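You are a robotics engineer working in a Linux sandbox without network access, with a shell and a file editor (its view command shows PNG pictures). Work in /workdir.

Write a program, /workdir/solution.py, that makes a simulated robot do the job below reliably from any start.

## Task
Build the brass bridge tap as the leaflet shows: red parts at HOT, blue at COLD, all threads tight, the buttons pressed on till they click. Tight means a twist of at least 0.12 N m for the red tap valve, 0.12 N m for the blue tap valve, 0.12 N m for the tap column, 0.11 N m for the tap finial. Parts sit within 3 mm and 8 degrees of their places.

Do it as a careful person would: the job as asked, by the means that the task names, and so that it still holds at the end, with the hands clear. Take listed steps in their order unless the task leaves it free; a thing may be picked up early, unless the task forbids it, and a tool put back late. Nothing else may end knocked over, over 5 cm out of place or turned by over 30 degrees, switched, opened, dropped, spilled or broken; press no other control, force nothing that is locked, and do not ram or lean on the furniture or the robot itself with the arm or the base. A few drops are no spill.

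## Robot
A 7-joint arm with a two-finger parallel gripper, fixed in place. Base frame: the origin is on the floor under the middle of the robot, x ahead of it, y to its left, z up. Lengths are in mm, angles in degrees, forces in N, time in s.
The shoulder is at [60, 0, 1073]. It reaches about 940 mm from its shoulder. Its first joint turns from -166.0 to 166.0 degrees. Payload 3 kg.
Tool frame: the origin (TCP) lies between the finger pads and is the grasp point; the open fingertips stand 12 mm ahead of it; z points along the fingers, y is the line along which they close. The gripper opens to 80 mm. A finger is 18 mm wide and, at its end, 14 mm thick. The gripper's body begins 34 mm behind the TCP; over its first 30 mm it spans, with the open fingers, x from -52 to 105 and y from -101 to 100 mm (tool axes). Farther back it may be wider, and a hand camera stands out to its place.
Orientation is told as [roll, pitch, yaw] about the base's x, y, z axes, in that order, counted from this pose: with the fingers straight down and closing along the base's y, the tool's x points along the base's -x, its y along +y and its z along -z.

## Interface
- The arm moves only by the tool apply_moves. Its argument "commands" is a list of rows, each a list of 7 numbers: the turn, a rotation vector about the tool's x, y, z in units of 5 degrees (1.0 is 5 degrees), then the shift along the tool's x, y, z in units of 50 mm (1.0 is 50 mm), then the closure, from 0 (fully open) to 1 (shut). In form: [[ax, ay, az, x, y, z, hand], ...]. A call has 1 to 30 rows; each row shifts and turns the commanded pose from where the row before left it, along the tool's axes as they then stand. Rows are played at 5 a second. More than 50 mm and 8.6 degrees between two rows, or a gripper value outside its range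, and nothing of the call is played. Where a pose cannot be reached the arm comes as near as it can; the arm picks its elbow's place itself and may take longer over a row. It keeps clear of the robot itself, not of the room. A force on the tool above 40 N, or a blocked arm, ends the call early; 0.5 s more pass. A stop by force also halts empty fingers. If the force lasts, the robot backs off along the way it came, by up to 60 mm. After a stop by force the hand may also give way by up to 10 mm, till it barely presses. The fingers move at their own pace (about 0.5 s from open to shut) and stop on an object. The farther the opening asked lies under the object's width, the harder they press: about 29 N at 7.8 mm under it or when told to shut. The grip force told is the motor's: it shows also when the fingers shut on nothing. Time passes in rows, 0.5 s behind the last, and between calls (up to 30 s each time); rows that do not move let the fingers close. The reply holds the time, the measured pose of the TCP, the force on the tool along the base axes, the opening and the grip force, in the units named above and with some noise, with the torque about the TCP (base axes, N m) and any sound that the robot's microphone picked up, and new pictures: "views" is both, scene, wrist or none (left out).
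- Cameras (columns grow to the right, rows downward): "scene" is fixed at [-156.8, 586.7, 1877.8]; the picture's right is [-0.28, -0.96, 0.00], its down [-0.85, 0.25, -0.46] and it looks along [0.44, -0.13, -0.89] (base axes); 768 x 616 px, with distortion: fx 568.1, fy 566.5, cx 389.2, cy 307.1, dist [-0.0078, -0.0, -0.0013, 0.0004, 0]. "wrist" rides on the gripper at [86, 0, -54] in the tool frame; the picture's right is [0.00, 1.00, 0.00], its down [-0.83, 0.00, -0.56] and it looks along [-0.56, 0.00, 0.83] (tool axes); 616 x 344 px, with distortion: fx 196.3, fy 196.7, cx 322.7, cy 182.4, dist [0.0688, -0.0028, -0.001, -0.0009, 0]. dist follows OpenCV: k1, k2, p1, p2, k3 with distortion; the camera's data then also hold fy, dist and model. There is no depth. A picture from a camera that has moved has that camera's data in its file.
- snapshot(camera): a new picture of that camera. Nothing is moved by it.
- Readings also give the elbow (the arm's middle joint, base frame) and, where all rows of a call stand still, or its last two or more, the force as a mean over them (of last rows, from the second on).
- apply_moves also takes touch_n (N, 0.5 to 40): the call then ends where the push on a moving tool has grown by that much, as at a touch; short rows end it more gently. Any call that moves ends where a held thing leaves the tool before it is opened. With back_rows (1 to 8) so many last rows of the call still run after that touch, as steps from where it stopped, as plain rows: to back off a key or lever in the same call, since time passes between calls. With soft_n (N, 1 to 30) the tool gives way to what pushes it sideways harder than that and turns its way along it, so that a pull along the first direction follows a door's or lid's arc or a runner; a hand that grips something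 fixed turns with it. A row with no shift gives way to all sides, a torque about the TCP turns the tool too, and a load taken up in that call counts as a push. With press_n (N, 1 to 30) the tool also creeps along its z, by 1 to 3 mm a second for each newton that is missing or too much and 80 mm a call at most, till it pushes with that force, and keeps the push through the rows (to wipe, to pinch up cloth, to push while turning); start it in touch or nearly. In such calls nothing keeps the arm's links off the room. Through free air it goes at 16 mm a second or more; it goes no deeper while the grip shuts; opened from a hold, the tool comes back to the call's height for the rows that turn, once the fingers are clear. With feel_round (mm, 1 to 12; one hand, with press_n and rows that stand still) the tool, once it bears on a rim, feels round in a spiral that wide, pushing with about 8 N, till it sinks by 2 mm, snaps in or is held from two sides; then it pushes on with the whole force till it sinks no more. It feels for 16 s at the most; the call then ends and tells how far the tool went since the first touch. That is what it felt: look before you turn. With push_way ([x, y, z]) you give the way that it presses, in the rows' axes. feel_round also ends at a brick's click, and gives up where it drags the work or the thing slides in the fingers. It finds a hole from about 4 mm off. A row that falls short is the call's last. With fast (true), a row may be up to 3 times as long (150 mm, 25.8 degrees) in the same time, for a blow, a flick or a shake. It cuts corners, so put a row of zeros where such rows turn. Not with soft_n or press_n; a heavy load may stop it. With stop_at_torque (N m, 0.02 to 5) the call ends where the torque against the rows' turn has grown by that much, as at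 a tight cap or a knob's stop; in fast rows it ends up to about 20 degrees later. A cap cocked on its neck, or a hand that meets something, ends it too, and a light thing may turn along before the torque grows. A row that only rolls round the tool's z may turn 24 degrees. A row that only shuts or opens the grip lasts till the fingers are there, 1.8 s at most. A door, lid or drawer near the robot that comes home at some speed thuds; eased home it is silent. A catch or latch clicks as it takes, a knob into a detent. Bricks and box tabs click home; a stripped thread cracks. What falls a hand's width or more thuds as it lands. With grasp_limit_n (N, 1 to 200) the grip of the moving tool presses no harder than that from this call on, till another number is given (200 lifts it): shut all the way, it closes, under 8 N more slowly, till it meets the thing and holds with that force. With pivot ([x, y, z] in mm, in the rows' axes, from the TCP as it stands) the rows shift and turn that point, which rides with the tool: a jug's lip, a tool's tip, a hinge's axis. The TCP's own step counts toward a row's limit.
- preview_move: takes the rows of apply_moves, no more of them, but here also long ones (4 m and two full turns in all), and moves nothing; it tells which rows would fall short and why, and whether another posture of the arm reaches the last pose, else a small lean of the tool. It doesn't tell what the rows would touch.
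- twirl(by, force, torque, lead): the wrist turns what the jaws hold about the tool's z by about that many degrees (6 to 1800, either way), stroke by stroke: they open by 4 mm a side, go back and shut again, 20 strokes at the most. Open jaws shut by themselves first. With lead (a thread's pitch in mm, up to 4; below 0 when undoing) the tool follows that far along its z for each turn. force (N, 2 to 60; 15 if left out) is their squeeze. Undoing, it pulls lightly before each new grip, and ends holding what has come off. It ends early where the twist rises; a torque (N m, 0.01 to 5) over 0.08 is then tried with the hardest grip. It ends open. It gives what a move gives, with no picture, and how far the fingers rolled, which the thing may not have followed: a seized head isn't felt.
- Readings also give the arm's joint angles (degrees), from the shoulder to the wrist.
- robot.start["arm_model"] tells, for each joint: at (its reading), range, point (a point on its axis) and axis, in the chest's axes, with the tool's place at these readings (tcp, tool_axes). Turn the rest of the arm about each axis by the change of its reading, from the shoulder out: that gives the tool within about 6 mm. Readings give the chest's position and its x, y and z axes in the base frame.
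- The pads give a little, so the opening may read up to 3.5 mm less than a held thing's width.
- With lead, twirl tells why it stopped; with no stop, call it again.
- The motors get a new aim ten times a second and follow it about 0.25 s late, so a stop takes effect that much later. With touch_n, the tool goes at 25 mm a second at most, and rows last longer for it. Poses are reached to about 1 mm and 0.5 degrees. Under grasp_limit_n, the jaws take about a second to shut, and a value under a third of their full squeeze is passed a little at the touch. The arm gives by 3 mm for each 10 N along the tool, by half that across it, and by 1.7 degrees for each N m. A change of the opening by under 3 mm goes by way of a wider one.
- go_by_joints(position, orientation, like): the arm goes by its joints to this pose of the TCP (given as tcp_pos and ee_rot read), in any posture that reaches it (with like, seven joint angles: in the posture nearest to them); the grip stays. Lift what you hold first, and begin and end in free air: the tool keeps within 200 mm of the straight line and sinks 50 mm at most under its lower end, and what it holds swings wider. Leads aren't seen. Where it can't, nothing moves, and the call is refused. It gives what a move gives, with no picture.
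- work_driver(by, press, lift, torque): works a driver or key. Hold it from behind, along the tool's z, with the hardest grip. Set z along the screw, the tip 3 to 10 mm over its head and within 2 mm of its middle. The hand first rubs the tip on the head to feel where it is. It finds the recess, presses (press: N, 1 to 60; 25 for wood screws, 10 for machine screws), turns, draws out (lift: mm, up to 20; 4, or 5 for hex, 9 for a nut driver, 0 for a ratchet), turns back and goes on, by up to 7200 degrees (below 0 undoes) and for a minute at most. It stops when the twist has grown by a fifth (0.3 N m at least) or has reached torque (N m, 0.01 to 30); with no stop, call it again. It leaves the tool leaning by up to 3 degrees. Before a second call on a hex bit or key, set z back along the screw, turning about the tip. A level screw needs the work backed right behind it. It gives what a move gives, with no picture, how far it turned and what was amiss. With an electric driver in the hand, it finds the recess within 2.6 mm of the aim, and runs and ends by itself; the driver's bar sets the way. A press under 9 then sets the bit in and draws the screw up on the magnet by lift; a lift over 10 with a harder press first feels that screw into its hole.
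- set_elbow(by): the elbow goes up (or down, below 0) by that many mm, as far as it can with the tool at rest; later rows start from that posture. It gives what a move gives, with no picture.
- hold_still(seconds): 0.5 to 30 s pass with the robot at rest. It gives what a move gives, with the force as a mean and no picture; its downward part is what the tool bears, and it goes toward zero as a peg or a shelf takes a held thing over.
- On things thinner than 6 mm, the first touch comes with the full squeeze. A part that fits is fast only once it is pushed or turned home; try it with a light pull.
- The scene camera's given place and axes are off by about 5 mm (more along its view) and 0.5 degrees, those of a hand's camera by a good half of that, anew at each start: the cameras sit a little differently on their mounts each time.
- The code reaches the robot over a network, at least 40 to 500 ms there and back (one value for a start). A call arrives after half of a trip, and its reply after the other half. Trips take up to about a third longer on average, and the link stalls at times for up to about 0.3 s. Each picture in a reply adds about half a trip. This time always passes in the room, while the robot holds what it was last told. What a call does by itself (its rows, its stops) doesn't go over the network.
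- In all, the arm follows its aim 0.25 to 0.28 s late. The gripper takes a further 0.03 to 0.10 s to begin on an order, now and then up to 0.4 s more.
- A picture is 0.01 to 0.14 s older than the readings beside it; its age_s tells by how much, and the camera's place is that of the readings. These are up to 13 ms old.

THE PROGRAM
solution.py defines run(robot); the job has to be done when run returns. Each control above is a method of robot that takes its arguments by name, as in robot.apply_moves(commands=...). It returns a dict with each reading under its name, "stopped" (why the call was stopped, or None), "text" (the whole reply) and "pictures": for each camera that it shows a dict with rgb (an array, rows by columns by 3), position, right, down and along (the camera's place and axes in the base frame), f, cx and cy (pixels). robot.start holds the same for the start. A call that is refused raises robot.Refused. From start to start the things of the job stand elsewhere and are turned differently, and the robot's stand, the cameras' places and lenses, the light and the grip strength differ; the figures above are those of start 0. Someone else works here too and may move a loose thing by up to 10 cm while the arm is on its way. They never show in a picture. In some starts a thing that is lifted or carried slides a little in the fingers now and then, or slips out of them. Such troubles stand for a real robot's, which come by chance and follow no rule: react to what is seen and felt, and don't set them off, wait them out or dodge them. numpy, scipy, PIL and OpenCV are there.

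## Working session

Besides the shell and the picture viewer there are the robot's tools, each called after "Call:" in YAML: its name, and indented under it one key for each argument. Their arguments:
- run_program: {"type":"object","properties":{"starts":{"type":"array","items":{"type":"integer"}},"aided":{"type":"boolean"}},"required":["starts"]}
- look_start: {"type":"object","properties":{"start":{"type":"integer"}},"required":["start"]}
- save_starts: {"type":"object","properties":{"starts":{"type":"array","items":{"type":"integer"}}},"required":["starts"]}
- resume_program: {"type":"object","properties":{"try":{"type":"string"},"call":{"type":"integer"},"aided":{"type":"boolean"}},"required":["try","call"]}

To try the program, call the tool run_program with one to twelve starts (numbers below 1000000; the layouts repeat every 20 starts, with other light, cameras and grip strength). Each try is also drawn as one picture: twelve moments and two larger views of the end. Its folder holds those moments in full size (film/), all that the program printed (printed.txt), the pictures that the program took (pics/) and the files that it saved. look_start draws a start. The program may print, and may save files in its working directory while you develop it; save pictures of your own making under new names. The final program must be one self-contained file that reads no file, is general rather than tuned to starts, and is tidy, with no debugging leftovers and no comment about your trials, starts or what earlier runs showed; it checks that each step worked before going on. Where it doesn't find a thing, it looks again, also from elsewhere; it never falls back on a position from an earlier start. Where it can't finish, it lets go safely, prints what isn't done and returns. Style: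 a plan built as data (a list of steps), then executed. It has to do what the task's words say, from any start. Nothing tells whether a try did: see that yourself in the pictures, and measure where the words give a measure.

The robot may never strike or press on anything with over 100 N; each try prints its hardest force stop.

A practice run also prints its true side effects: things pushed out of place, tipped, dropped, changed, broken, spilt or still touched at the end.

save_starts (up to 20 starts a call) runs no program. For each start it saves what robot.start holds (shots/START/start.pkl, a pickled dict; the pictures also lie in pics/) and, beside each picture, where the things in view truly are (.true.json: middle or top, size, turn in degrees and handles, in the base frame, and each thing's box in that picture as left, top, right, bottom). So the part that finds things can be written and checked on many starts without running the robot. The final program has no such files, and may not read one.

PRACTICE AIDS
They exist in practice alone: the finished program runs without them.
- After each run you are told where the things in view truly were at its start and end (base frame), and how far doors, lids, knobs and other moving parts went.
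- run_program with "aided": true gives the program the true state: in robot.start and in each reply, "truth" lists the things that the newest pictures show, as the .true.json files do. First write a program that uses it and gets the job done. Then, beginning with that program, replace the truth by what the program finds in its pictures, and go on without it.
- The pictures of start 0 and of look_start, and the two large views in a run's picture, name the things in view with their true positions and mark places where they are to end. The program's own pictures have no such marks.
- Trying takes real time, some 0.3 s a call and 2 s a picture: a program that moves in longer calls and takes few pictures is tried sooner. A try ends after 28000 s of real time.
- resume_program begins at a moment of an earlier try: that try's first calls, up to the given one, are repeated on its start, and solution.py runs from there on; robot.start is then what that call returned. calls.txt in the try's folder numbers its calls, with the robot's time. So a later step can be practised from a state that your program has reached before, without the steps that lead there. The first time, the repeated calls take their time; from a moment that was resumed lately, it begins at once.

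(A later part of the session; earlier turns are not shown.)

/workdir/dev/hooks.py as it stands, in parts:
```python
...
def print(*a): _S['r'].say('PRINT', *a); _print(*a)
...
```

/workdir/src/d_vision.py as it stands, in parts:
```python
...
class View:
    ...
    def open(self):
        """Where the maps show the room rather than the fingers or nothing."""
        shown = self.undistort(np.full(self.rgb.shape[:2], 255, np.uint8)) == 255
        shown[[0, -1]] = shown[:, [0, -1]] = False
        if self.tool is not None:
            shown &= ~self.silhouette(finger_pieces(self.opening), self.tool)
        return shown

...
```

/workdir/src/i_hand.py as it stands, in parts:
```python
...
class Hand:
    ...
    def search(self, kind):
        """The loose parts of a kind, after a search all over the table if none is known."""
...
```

View /workdir/tmp/a.png

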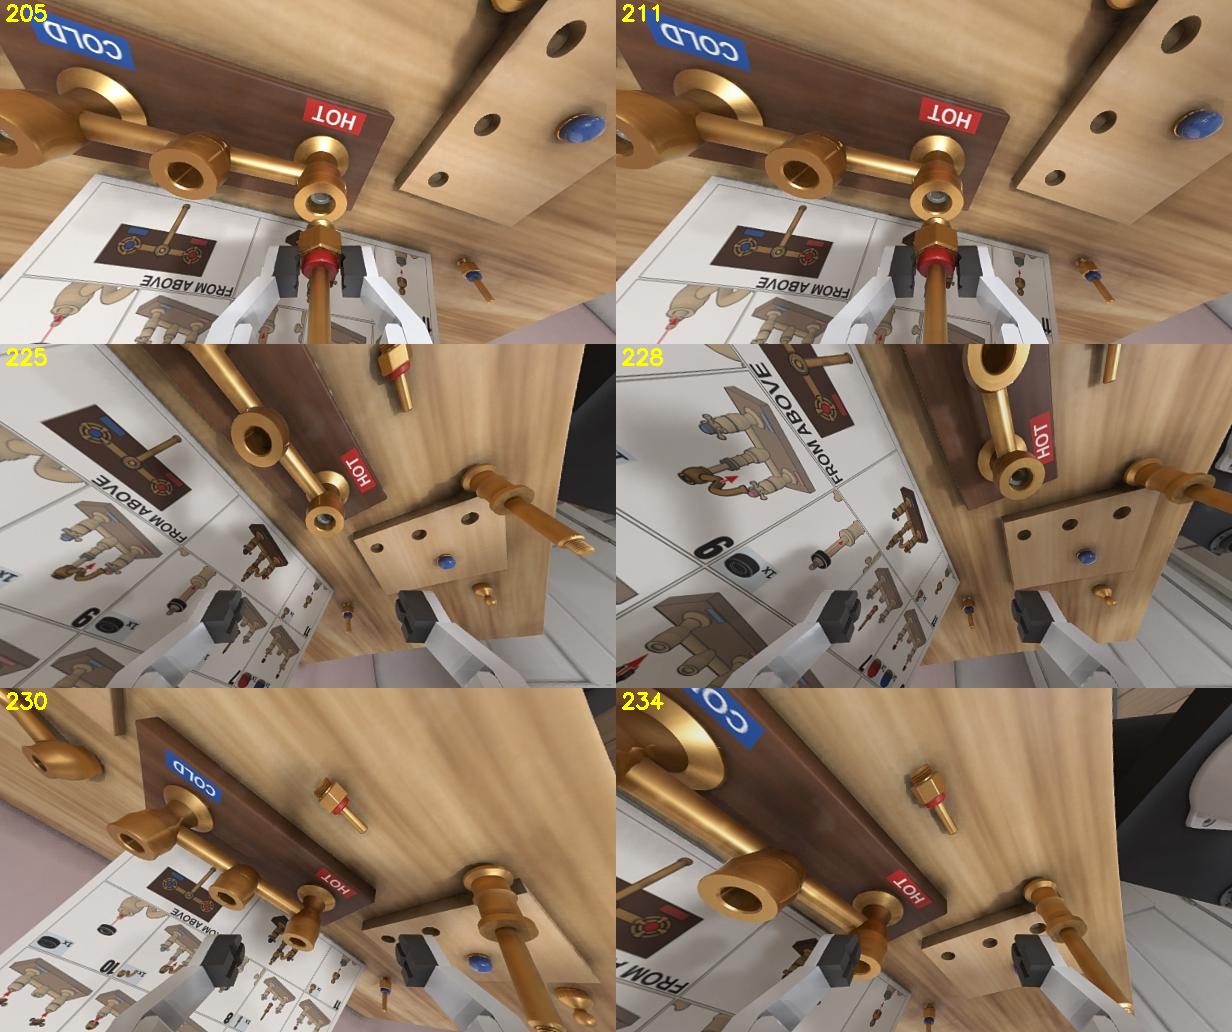

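```bash
cd /workdir && cat > tmp/n6.py <<'E'
import glob,re,collections
H=collections.defaultdict(list)
for f in sorted(glob.glob('runs/02[1-7]*/trace.txt')+glob.glob('runs/01[5-6]*/trace.txt')):
    L=open(f).read().split('\n'); s=-1
    for i,l in enumerate(L):
        if '========' in l: s=int(l.split('========')[1].split()[0])
        if '< lower' in l and s in (2,3,10,14):
            ok=l.split()[3]; foot=float(re.search(r'foot=([\d.]+)',l)[1])-(210 if s==14 else 90); felt='feel_' in L[i-1]
            H[{2:'valve',3:'valve',10:'column',14:'finial'}[s],ok,felt].append(round(foot,1))
            if felt: print(f[5:17],s,ok,round(foot,1),re.sub(r'.*mean force: \[[^]]*\]|.*g=[\d.]+','',L[i-1])[:230])
for k in sorted(H): print(k,len(H[k]),sorted(collections.Counter(H[k]).items()))
E
python tmp/n6.py; grep -h twirl runs/0[12]*/trace.txt | grep -o "stopped.*" | sed 's/[0-9.]\+/N/g' | sort | uniq -c | sort -rn | cut -c1-260
```

```text
021_start75/ 14 True -0.6  the tool went since the first touch: [0.1, 0.2, 0.0] stopped in row 10: it sank and bears again, or is held from two sides; the commanded pose is now the measured one
022_start50/ 14 True 0.0  the tool went since the first touch: [0.0, 0.1, 0.0] stopped in row 10: it sank and bears again, or is held from two sides; the commanded pose is now the measured one
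022_start60/ 14 True -0.5  the tool went since the first touch: [-0.2, -0.1, 0.0] stopped in row 10: it sank and bears again, or is held from two sides; the commanded pose is now the measured one
025_start31/ 3 True -0.7  the tool went since the first touch: [-0.1, -0.1, -0.1] stopped in row 10: it sank and bears again, or is held from two sides; the commanded pose is now the measured one
025_start34/ 14 True -0.1  the tool went since the first touch: [0.3, 0.4, 0.1] stopped in row 10: it sank and bears again, or is held from two sides; the commanded pose is now the measured one
027_start80/ 14 True -0.6  the tool went since the first touch: [-0.2, -0.3, 0.0] stopped in row 10: it sank and bears again, or is held from two sides; the commanded pose is now the measured one
027_start84/ 14 True 0.3  the tool went since the first touch: [-0.1, -0.1, 0.0] stopped in row 10: it sank and bears again, or is held from two sides; the commanded pose is now the measured one
027_start97/ 14 True -0.5  the tool went since the first touch: [0.0, 0.1, 0.0] stopped in row 10: it sank and bears again, or is held from two sides; the commanded pose is now the measured one
('column', 'False', False) 2 [(-0.6, 1), (-0.4, 1)]
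('column', 'True', False) 51 [(-3.4, 1), (-3.1, 1), (-2.9, 3), (-2.7, 1), (-2.6, 2), (-2.5, 5), (-2.4, 1), (-2.3, 6), (-2.2, 1), (-2.1, 3), (-2.0, 4), (-1.9, 3), (-1.8, 3), (-1.7, 5), (-1.6, 4), (-1.5, 1), (-1.4, 2), (-1.3, 1), (-1.1, 2), (-1.0, 1), (-0.8, 1)]
('finial', 'False', False) 15 [(-8.8, 1), (-8.2, 1), (-0.7, 1), (-0.6, 1), (-0.5, 3), (-0.4, 3), (-0.3, 2), (-0.2, 1), (-0.1, 1), (1.1, 1)]
('finial', 'True', False) 33 [(-9.9, 1), (-2.0, 2), (-1.6, 2), (-1.3, 5), (-1.1, 6), (-1.0, 4), (-0.9, 8), (-0.8, 3), (-0.7, 2)]
('finial', 'True', True) 7 [(-0.6, 2), (-0.5, 2), (-0.1, 1), (0.0, 1), (0.3, 1)]
('valve', 'False', False) 3 [(-0.6, 1), (-0.4, 1), (-0.3, 1)]
('valve', 'True', False) 111 [(-3.9, 2), (-3.8, 1), (-3.4, 1), (-3.3, 1), (-3.2, 2), (-3.1, 2), (-3.0, 1), (-2.9, 7), (-2.8, 5), (-2.7, 6), (-2.6, 2), (-2.5, 3), (-2.4, 4), (-2.3, 11), (-2.2, 6), (-2.1, 10), (-2.0, 9), (-1.9, 8), (-1.8, 7), (-1.7, 6), (-1.6, 4), (-1.5, 5), (-1.4, 3), (-1.3, 1), (-1.2, 1), (-1.1, 1), (-1.0, 1), (-0.8, 1)]
('valve', 'True', True) 1 [(-0.7, 1)]
    262 stopped: the twist at the wrist rose to the torque asked for
      3 stopped: it turns too hard, or the strokes slip, at about N N m
      1 stopped: the grip shut on nothing
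```

```bash
cd /workdir && ls runs/028_start125/pics/*wrist.png | awk -F/ '{print substr($4,1,3)}' | awk '$1>240&&$1<330' | tr '\n' ' '; sed -n 236,250p runs/028_start125/calls.txt | tr '\n' ';'; python - <<'E'
import cv2,glob,numpy as np,json
f=[x for x in sorted(glob.glob('runs/028_start125/pics/*wrist.png')) if int(x.split('/')[-1][:3]) in (205,211) or 280<int(x.split('/')[-1][:3])<335][:12]
ims=[cv2.putText(cv2.resize(cv2.imread(x)[160:330,250:395],None,fx=2.2,fy=2.2,interpolation=cv2.INTER_CUBIC),x.split('/')[-1][:3]+' z%.1f'%json.load(open(x[:-3]+'json'))['position'][2],(5,20),0,.7,(0,255,255),2) for x in f]; ims+=[ims[0]*0]*(12-len(ims))
cv2.imwrite('tmp/a.png',np.vstack([np.hstack(ims[i:i+4]) for i in (0,4,8)]))
E
```

```text
244 251 253 262 270 272 280 287 290 292 302 310 318 321 323 236 424.0 s apply_moves;237 425.7 s apply_moves;238 426.9 s apply_moves;239 428.2 s apply_moves;240 429.2 s apply_moves;241 430.9 s apply_moves;242 433.0 s apply_moves;243 433.1 s snapshot;244 434.8 s apply_moves;245 435.9 s apply_moves;246 437.5 s apply_moves;247 503.4 s twirl;248 505.0 s apply_moves;249 505.2 s snapshot;250 506.8 s apply_moves;
```

View /workdir/tmp/a.png

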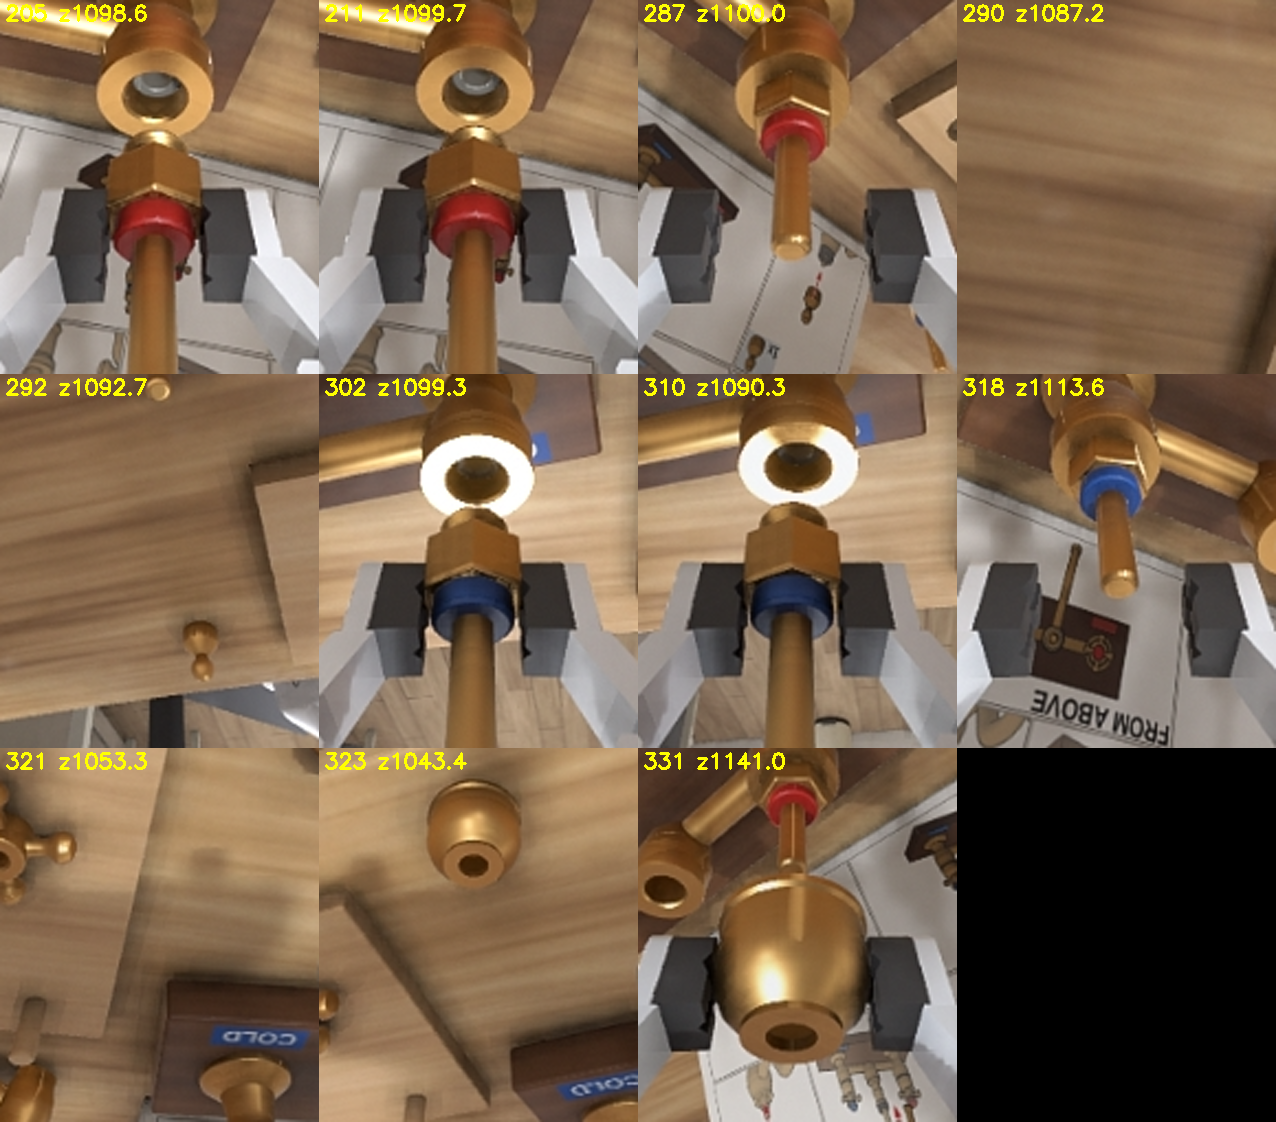

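```bash
cd /workdir; ls; wc -l src/* solution.py; cmp solution.py tmp/solution_028.py && echo same; cat src/k_job.py
```

```text
dev
pics
runs
shots
solution.py
src
src_015
src_016
src_020
src_022
src_023
src_027
start0
tmp
    22 src/a_head.py
   273 src/b_geometry.py
   228 src/c_parts.py
   178 src/d_vision.py
   347 src/e_fit.py
   241 src/f_world.py
   200 src/g_arm.py
   371 src/h_plan.py
   257 src/i_hand.py
   101 src/j_survey.py
   439 src/k_job.py
  2675 solution.py
  5332 total
same
# ---------------------------------------------------------------- the job

TWISTS = (0.2, 0.2, 0.2, 0.2, 0.17, 0.15, 0.15)
LEAST_TWIST = 0.145
STROKE = 140
DRAG = 24.0
HOT, MIDDLE, COLD = -POST_SPACING, 0.0, POST_SPACING


@dataclass(eq=False)
class Step:
    """A part and its post, with the heights of its foot over the table.

    The part first meets the tap at entry and stays on by itself below safe. The hand takes it down
    to release, and it ends at home, or seems to by up to rise. It is screwed in if it has a lead.
    If its turn matters, it has a yaw, and a play by which it may miss that.
    """
    kind: Kind
    post: float
    entry: float
    safe: float
    release: float
    home: float
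    rise: float = 2.6
    lead: float = 0.0
    yaw: float = None
    play: float = 4.0
    clicks: bool = False

    def __str__(self):
        place = {HOT: "HOT", MIDDLE: "the middle post", COLD: "COLD"}[self.post]
        return f"{self.kind.name} at {place}"

    @property
    def falls(self):
        """Whether the part goes the last of its way by its weight."""
        return self.release > self.home and not self.lead

    def pose(self, body, height, spin=0.0):
        return body.pose @ Pose((self.post, 0, height), rot_z((self.yaw or 0) + spin))


# The finial drags the spout clockwise as it gets tight, and comes loose if the spout is turned back.
# So the spout is first set ahead by DRAG, and comes up again at the end to be turned the rest of the way.
SPOUT_STEP = Step(SPOUT, MIDDLE, entry=210, safe=170, release=154, home=155, rise=6, yaw=-90, play=1.5)
PLAN = [
    Step(SEAT, HOT, entry=90, safe=88, release=86.6, home=68),
    Step(SEAT, COLD, entry=90, safe=88, release=86.6, home=68),
    Step(RED_VALVE, HOT, entry=90, safe=89.3, release=88, home=82.3, lead=2.0),
    Step(BLUE_VALVE, COLD, entry=90, safe=89.3, release=88, home=82.3, lead=2.0),
    Step(COVER, HOT, entry=140, safe=110, release=90, home=90),
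    Step(COVER, COLD, entry=140, safe=110, release=90, home=90),
    Step(HANDLE, HOT, entry=140, safe=128, release=117, home=117, yaw=0),
    Step(HANDLE, COLD, entry=140, safe=128, release=117, home=117, yaw=0),
    Step(RED_BUTTON, HOT, entry=140, safe=136.5, release=133, home=133, clicks=True),
    Step(BLUE_BUTTON, COLD, entry=140, safe=136.5, release=133, home=133, clicks=True),
    Step(COLUMN, MIDDLE, entry=90, safe=89.3, release=88, home=82.3, lead=2.0),
    Step(SEAL, MIDDLE, entry=210, safe=203, release=168, home=145.3),
    SPOUT_STEP,
    Step(SEAL, MIDDLE, entry=210, safe=203, release=191, home=192.3, rise=3.5),
    Step(FINIAL, MIDDLE, entry=210, safe=209.3, release=208, home=200.8, lead=1.25),
    SPOUT_STEP,
]


class Builder:
    """Carries out the steps of a plan one by one."""

    def __init__(self, hand, plan):
        self.hand, self.arm, self.world, self.planner = hand, hand.arm, hand.world, hand.planner
        self.plan = plan
        self.placed = {}
        self.begun, self.fast, self.done = set(), set(), set()
        self.shifts = Counter()

    def build(self):
        for step in self.plan:
            self.carry_out(step)
        for _ in range(4):
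            disturbed = self.disturbed()
            if not disturbed:
                return
            for step in disturbed:
                with suppress(Impasse):
                    self.carry_out(step)

    def carry_out(self, step):
        """Works at a step till a look at its post shows that it is done."""
        for _ in range(16):
            try:
                if self.hand.held:
                    self.hand.put_down(self.coming())
                if step in self.begun and self.examine(step):
                    return
                if self.hand.lost_at is not None:
                    self.hand.look_about(self.hand.lost_at)
                if step in self.placed:
                    self.retake(step)
                else:
                    self.make_room(step)
                    self.fetch(step)
                    self.insert(step)
                self.fasten(step)
                if self.confirm(step, [self.withdraw(step)]):
                    return
            except Setback as setback:
                print(f"{step}: {setback}")
        raise Impasse(f"the {step} does not come right")

    def over(self, step):
        """The steps whose parts go onto the same post, over a step's own."""
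        return [other for other in self.plan if other.post == step.post and other.home > step.home]

    def covered(self, step):
        return any(other in self.placed for other in self.over(step))

    def ahead(self, step):
        """How far a part is to be set ahead of its yaw, for a nut over it that is yet to be tightened."""
        pending = any(other.lead and other not in self.fast for other in self.over(step))
        return DRAG if pending and step.yaw is not None else 0.0

    def spins(self, step, pose):
        """How far a part is turned about its post, and the nearest turn with which it is right."""
        spin = pose.yaw - self.world.body.pose.yaw - (step.yaw or 0)
        return spin, spin if step.yaw is None else spin - wrap(spin - self.ahead(step), step.kind.period)

    # Getting hold of a part

    def coming(self, until=None):
        """The parts that the plan will add before a step, or in all, in their places."""
        steps = self.plan[:self.plan.index(until)] if until else self.plan
        return [Thing(step.kind, step.pose(self.world.body, step.home, spin)) for step in steps
                if step not in self.placed for spin in {0, self.ahead(step)}]

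    def in_the_way(self, thing, step):
        """Whether the hand would hit a loose part while it works at a post."""
        palm = step.pose(self.world.body, step.home).to_world(step.kind.held_at) + 28 * UP
        offsets = thing.surface - palm
        near = np.linalg.norm(offsets[:, :2], axis=1) < HAND_REACH + 10
        return thing.kind is not step.kind and np.any(near & (offsets[:, 2] > 0))

    def gets_shut_in(self, thing):
        """Whether the growing tap would keep the hand from a loose part, or crowd one that is easily moved."""
        coming = self.coming([step for step in self.plan if step.kind is thing.kind][-1])
        if not coming or not thing.near(self.world.body.centre, 250):
            return False
        if not thing.kind.topples and not any(within(25, thing.centre, self.planner.used_spots[thing.kind])):
            margin = 55 * level(heading(thing.centre - self.world.body.centre))
            coming += [Thing(part.kind, part.pose.moved(margin)) for part in coming if part.kind in (COLUMN, SPOUT)]
        return not self.planner.fitting_grasp(thing, self.arm.pose, self.planner.relief(self.world.loose, coming))

    def make_room(self, step):
        for _ in range(6):
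            awkward = [thing for thing in self.world.loose if self.shifts[thing.kind] < 3 * thing.kind.count
                       and (self.in_the_way(thing, step) or self.gets_shut_in(thing))]
            if not awkward:
                return
            self.shifts[awkward[0].kind] += 1
            thing = self.hand.inspect(awkward[0])
            if thing:
                self.shift(thing)

    def fitting_grasp(self, thing):
        return self.planner.fitting_grasp(thing, self.arm.pose, self.planner.relief([thing]), either_way=False)

    def fetch(self, step):
        """Takes a part in the grasp for fitting it, first setting it down better if need be."""
        for _ in range(6):
            options = [(thing, self.fitting_grasp(thing)) for thing in self.hand.search(step.kind)]
            costs = [(grasp.cost if grasp else 20) - 20 * thing.clarity for thing, grasp in options]
            thing, grasp = cheapest_first(options, costs)[0]
            thing = self.hand.inspect(thing, grasp and thing.pose @ grasp.tool)
            if thing:
                grasp = self.fitting_grasp(thing)
                if grasp:
                    return self.hand.pick(thing, grasp)
                self.shift(thing)
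        raise Setback(f"the {step.kind.name} cannot be got hold of")

    def shift(self, thing, blocked=()):
        """Sets an inspected part down on a free spot, or else a neighbour that keeps the hand from it."""
        hand, planner = self.hand, self.planner

        def grasp_without(neighbours):
            return planner.moving_grasp(thing, self.arm.pose, planner.relief([thing, *neighbours]))
        grasp = grasp_without([])
        if grasp and grasp.slide is not None:
            return hand.slide(thing, grasp)
        if grasp:
            hand.pick(thing, grasp)
            return hand.put_down(self.coming(), blocked)
        blockers = [other for other in self.world.loose if other is not thing and other not in blocked
                    and other.near(thing.centre, HAND_REACH + 2 * thing.shape.radius)]
        if len(blocked) > 1 or not grasp_without(blockers):
            planner.failed.clear()
            raise Setback(f"there is no way to grasp the {thing.kind.name}")
        for other in sorted(blockers, key=lambda other: -np.linalg.norm(other.centre - thing.centre)):
            if grasp_without([rest for rest in blockers if rest is not other]):
                blockers.remove(other)
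        blocker = hand.inspect(blockers[0])
        if blocker:
            self.shift(blocker, [*blocked, thing])

    # Bringing it onto its post

    def tool_for(self, step, height, spin):
        return step.pose(self.world.body, height, spin) @ self.hand.held.pose.inverse()

    def foot_height(self):
        return self.hand.carried().pose.p[2] - self.world.floor

    def choose_spin(self, step):
        """The held part's turn on its post that suits the arm, keeps the hand clear and is right if it can be."""
        planner, relief = self.planner, self.planner.relief()
        spins = np.arange(0, 360, 15) + self.ahead(step)
        spins = spins[relief.clearance([self.tool_for(step, step.release, spin) for spin in spins], HAND_POINTS, 5) > 0]
        costs = planner.efforts(self.arm.pose, [self.tool_for(step, step.entry, spin) for spin in spins])
        if step.yaw is not None:
            costs += np.abs(wrap(spins - self.ahead(step), step.kind.period))

        def poses(spin):
            stroke = [self.tool_for(step, step.release, spin - angle) for angle in range(0, STROKE + 1, 35)]
            return [self.tool_for(step, step.entry + 22, spin), *stroke[:None if step.lead else 1]]
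        spin = planner.first_reachable(cheapest_first(spins, costs), poses, relief)
        if spin is None:
            raise Setback("the arm cannot bring it to its post like this")
        return spin

    def aim(self, step):
        """Holds the part just over its post, by a fresh look at both; gives its spin."""
        hand, arm = self.hand, self.arm
        tap_found = False
        for _ in range(4):
            spin = self.choose_spin(step)
            hover = self.tool_for(step, step.entry + 22, spin)
            hand.travel(hover, rest=1)
            view = arm.look()
            hand.measure_held(view)
            if not (tap_found or self.world.track_tap([view], [hand.carried()])):
                hand.find_tap()
                tap_found = True
                continue
            better = self.tool_for(step, step.entry + 22, spin)
            if np.linalg.norm(better.p - hover.p) < 6 and better.angle_to(hover) < 6:
                over = self.tool_for(step, step.entry + 4, spin)
                hand.check(arm.go(over, pace=6, touch_n=4))
                arm.settle(over)
                return spin
        raise Setback("it cannot be lined up with its post")

    def lower(self, step, spin, feel=True):
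        """Takes the held part down its post; tells whether it may then be let go."""
        hand, arm = self.hand, self.arm
        goal = self.tool_for(step, step.release - (1 if step.falls else 5), spin)
        goal.p[2] = max(goal.p[2], self.world.floor + RIM_HEIGHT + FINGERTIP + 1.7)
        unhindered = arm.go(goal, pace=2.5, touch_n=5)
        hand.check()
        if unhindered:
            return step.falls
        if self.foot_height() > step.release + 1.3 and (feel or self.foot_height() < step.entry - 4):
            arm.play([], rest=10, press_n=5, feel_round=3, push_way=(-arm.pose.R[2]).round(3).tolist())
            hand.check()
            if step.lead and "it sank" in arm.stopped:
                return self.foot_height() < step.entry + 1
        return self.foot_height() < step.safe

    def insert(self, step):
        self.begun.add(step)
        self.arm.heard.clear()
        for attempt in range(3):
            spin = self.aim(step)
            if self.lower(step, spin, feel=attempt > 0):
                return self.note(step, step.pose(self.world.body, step.home, spin))
            self.hand.check(self.arm.go(self.arm.pose.moved((step.entry + 8 - self.foot_height()) * UP), pace=4))
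        raise Setback("it does not go onto its post")

    def retake(self, step):
        """Grips a part that sits wrong on its post, and turns and pushes it home."""
        hand, arm, part = self.hand, self.arm, self.placed[step]
        spin, right = self.spins(step, part.pose)
        if right > spin + 2.5:
            self.fast -= {other for other in self.over(step) if other.lead}
            spin, right = self.spins(step, part.pose)
        relief = self.planner.relief([part, *map(self.placed.get, self.over(step))])
        for share in (1, 0.5, 0.25):
            spins = np.linspace(spin, spin + share * (right - spin), int(abs(right - spin) / 5) + 2)
            places = [step.pose(self.world.body, step.release, angle) for angle in spins]
            grasp = self.planner.fitting_grasp(part, arm.pose, relief, places=places)
            if grasp:
                break
        else:
            raise Setback("it cannot be gripped on its post")
        hand.close_on(part, grasp)
        try:
            if step.lead and step in self.fast:
                self.fast.remove(step)
                arm.call("twirl", by=-720, force=30, torque=2 * max(TWISTS), lead=-step.lead)
                raise Setback("it was tight before it was home")
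            arm.go(*[self.tool_for(step, self.foot_height(), angle) for angle in spins], pace=3, touch_n=7)
            part.pose = hand.carried().pose
            arm.heard.clear()
            if not self.covered(step):
                self.lower(step, spins[-1])
        except Setback:
            hand.let_go()
            raise

    # Making it fast

    def fasten(self, step):
        """Screws the held part in or presses it on, if it needs that, and opens the fingers."""
        arm = self.arm
        self.hand.held = None
        if step.lead:
            return self.tighten(step)
        for force in (8, 18) if step.clicks else ():
            if "snap" not in arm.heard:
                arm.play([], rest=12, press_n=force)
        if "snap" in arm.heard:
            self.fast.add(step)
        arm.grip(arm.opening + 9)

    def tighten(self, step):
        """Screws a part home, with all the twist that the pads can give it before they slip."""
        arm = self.arm
        for twist in TWISTS:
            arm.call("twirl", by=1800, force=round(400 / step.kind.grips[0].width), torque=twist, lead=step.lead)
            arm.width = arm.opening
            slipped_at = re.search(r"at about (\d+\.\d+)", arm.stopped)
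            if "rose to the torque" in arm.stopped or slipped_at and float(slipped_at[1]) > LEAST_TWIST:
                return self.fast.add(step)
        raise Setback("it does not get tight")

    def withdraw(self, step):
        """Draws the fingers off a part, rises from its post and takes a look."""
        free = self.arm.pose.moved(-28 * self.arm.pose.axis)
        rise = max(step.entry + 50 - (free.p[2] - self.world.floor), 2)
        self.hand.check(self.arm.go(free, free.moved(rise * UP), pace=14, rest=1))
        return self.arm.look()

    # Checking

    def note(self, step, pose):
        """Keeps in mind where a step's part sits on the tap, or with no pose that it is not there."""
        if step in self.placed:
            self.world.tap.remove(self.placed.pop(step))
        if pose is not None:
            self.placed[step] = Thing(step.kind, pose)
            self.world.tap.append(self.placed[step])

    def gauge(self, step, views):
        """The pose in which the views show a step's part on its post, or None.

        A single view does not tell a turn far from the one that the part was left with.
        """
        world, kind, part = self.world, step.kind, self.placed.get(step)
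        others = [thing for thing in world.tap if thing is not part]
        spin = self.spins(step, part.pose)[0] if part else 0
        turned = [0] if step.yaw is None else range(0, kind.period, 6) if len(views) > 1 else (0, -6, 6)
        poses = [step.pose(world.body, height, spin + angle) for height in np.arange(step.home, step.entry + 3, 3.5)
                 for angle in turned]
        world.explain(views, [])
        score, pose = find_on_post(kind, poses, views, others, step.yaw is not None)
        stands_out = kind in (SPOUT, SEAT, SEAL, *BUTTONS)
        if score < (0.6 if stands_out else 0.8) - 0.15 * bool(part):
            in_bore = kind is SEAT and shows_in_bore(poses[0].at(kind.shape.high[2]), views, world.body)
            return poses[0] if in_bore else None
        if self.covered(step):
            pose = step.pose(world.body, step.home, self.spins(step, pose)[0])
        return best_turn(Thing(kind, pose), views) if kind is SPOUT else pose

    def is_right(self, step, pose):
        spin, right = self.spins(step, pose)
        turned_right = abs(spin - right) < step.play + self.ahead(step) / 4
        low_enough = pose.p[2] - self.world.floor < (step.release if step.falls else step.home) + step.rise
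        fast_enough = step in self.fast or not (step.lead or step.clicks)
        return turned_right and low_enough and fast_enough and pose.tilt < 6

    def confirm(self, step, views, final=False):
        """Whether the views show a step as done. Only final ones may tell that its part is gone."""
        pose = self.gauge(step, views) if self.world.track_tap(views) or final else None
        if pose is not None or final:
            self.note(step, pose)
        self.done.discard(step)
        if pose is not None and self.is_right(step, pose):
            self.done.add(step)
        return step in self.done

    def examine(self, step):
        """Looks closely at a post from two sides; tells whether the step is done."""
        hand, world = self.hand, self.world
        for attempt in range(2):
            place = step.pose(world.body, max(step.home, RIM_HEIGHT)).to_world(step.kind.shape.centre)
            views = hand.look_round(place, 125 + 1.2 * step.kind.shape.radius)
            if attempt or world.track_tap(views):
                break
            hand.find_tap()
        if not self.confirm(step, views, final=True) and step not in self.placed:
            self.begun.discard(step)
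            self.fast.discard(step)
            hand.lost_at = place if hand.lost_at is None else hand.lost_at
        return step in self.done

    def disturbed(self):
        """Takes a last look at the parts that can turn or come off; gives the steps that need work."""
        views = self.hand.look_round(self.world.body.pose.at(160), 260)
        return [step for step in dict.fromkeys(self.plan)
                if (step.yaw is not None or not self.over(step)) and not self.confirm(step, views)]

    def undone(self):
        return [step for step in dict.fromkeys(self.plan) if step not in self.done or self.ahead(step)]

    def stand_clear(self):
        """Sets down what is still held and takes the hand up out of the way."""
        hand, arm = self.hand, self.arm
        try:
            if hand.held:
                hand.put_down([])
        except Setback:
            arm.go(arm.pose.moved((self.world.floor - arm.pose.p[2]) * UP), pace=4, touch_n=3)
            hand.let_go()
        arm.go(arm.pose.moved(max(self.world.floor + FREE_AIR - arm.pose.p[2], 0) * UP), pace=20)


def run(robot):
    arm = Arm(robot)
    hand = first_look(arm)
    if hand is None:
        print("Not done: the tap body was not found, so no part is fitted.")
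        return
    builder = Builder(hand, PLAN)
    try:
        builder.build()
    except (Setback, Impasse) as trouble:
        print(f"Giving up: {trouble}")
    finally:
        builder.stand_clear()
        undone = ", ".join(map(str, builder.undone()))
        print(f"Not done: {undone}" if undone else "The tap is built.")
```

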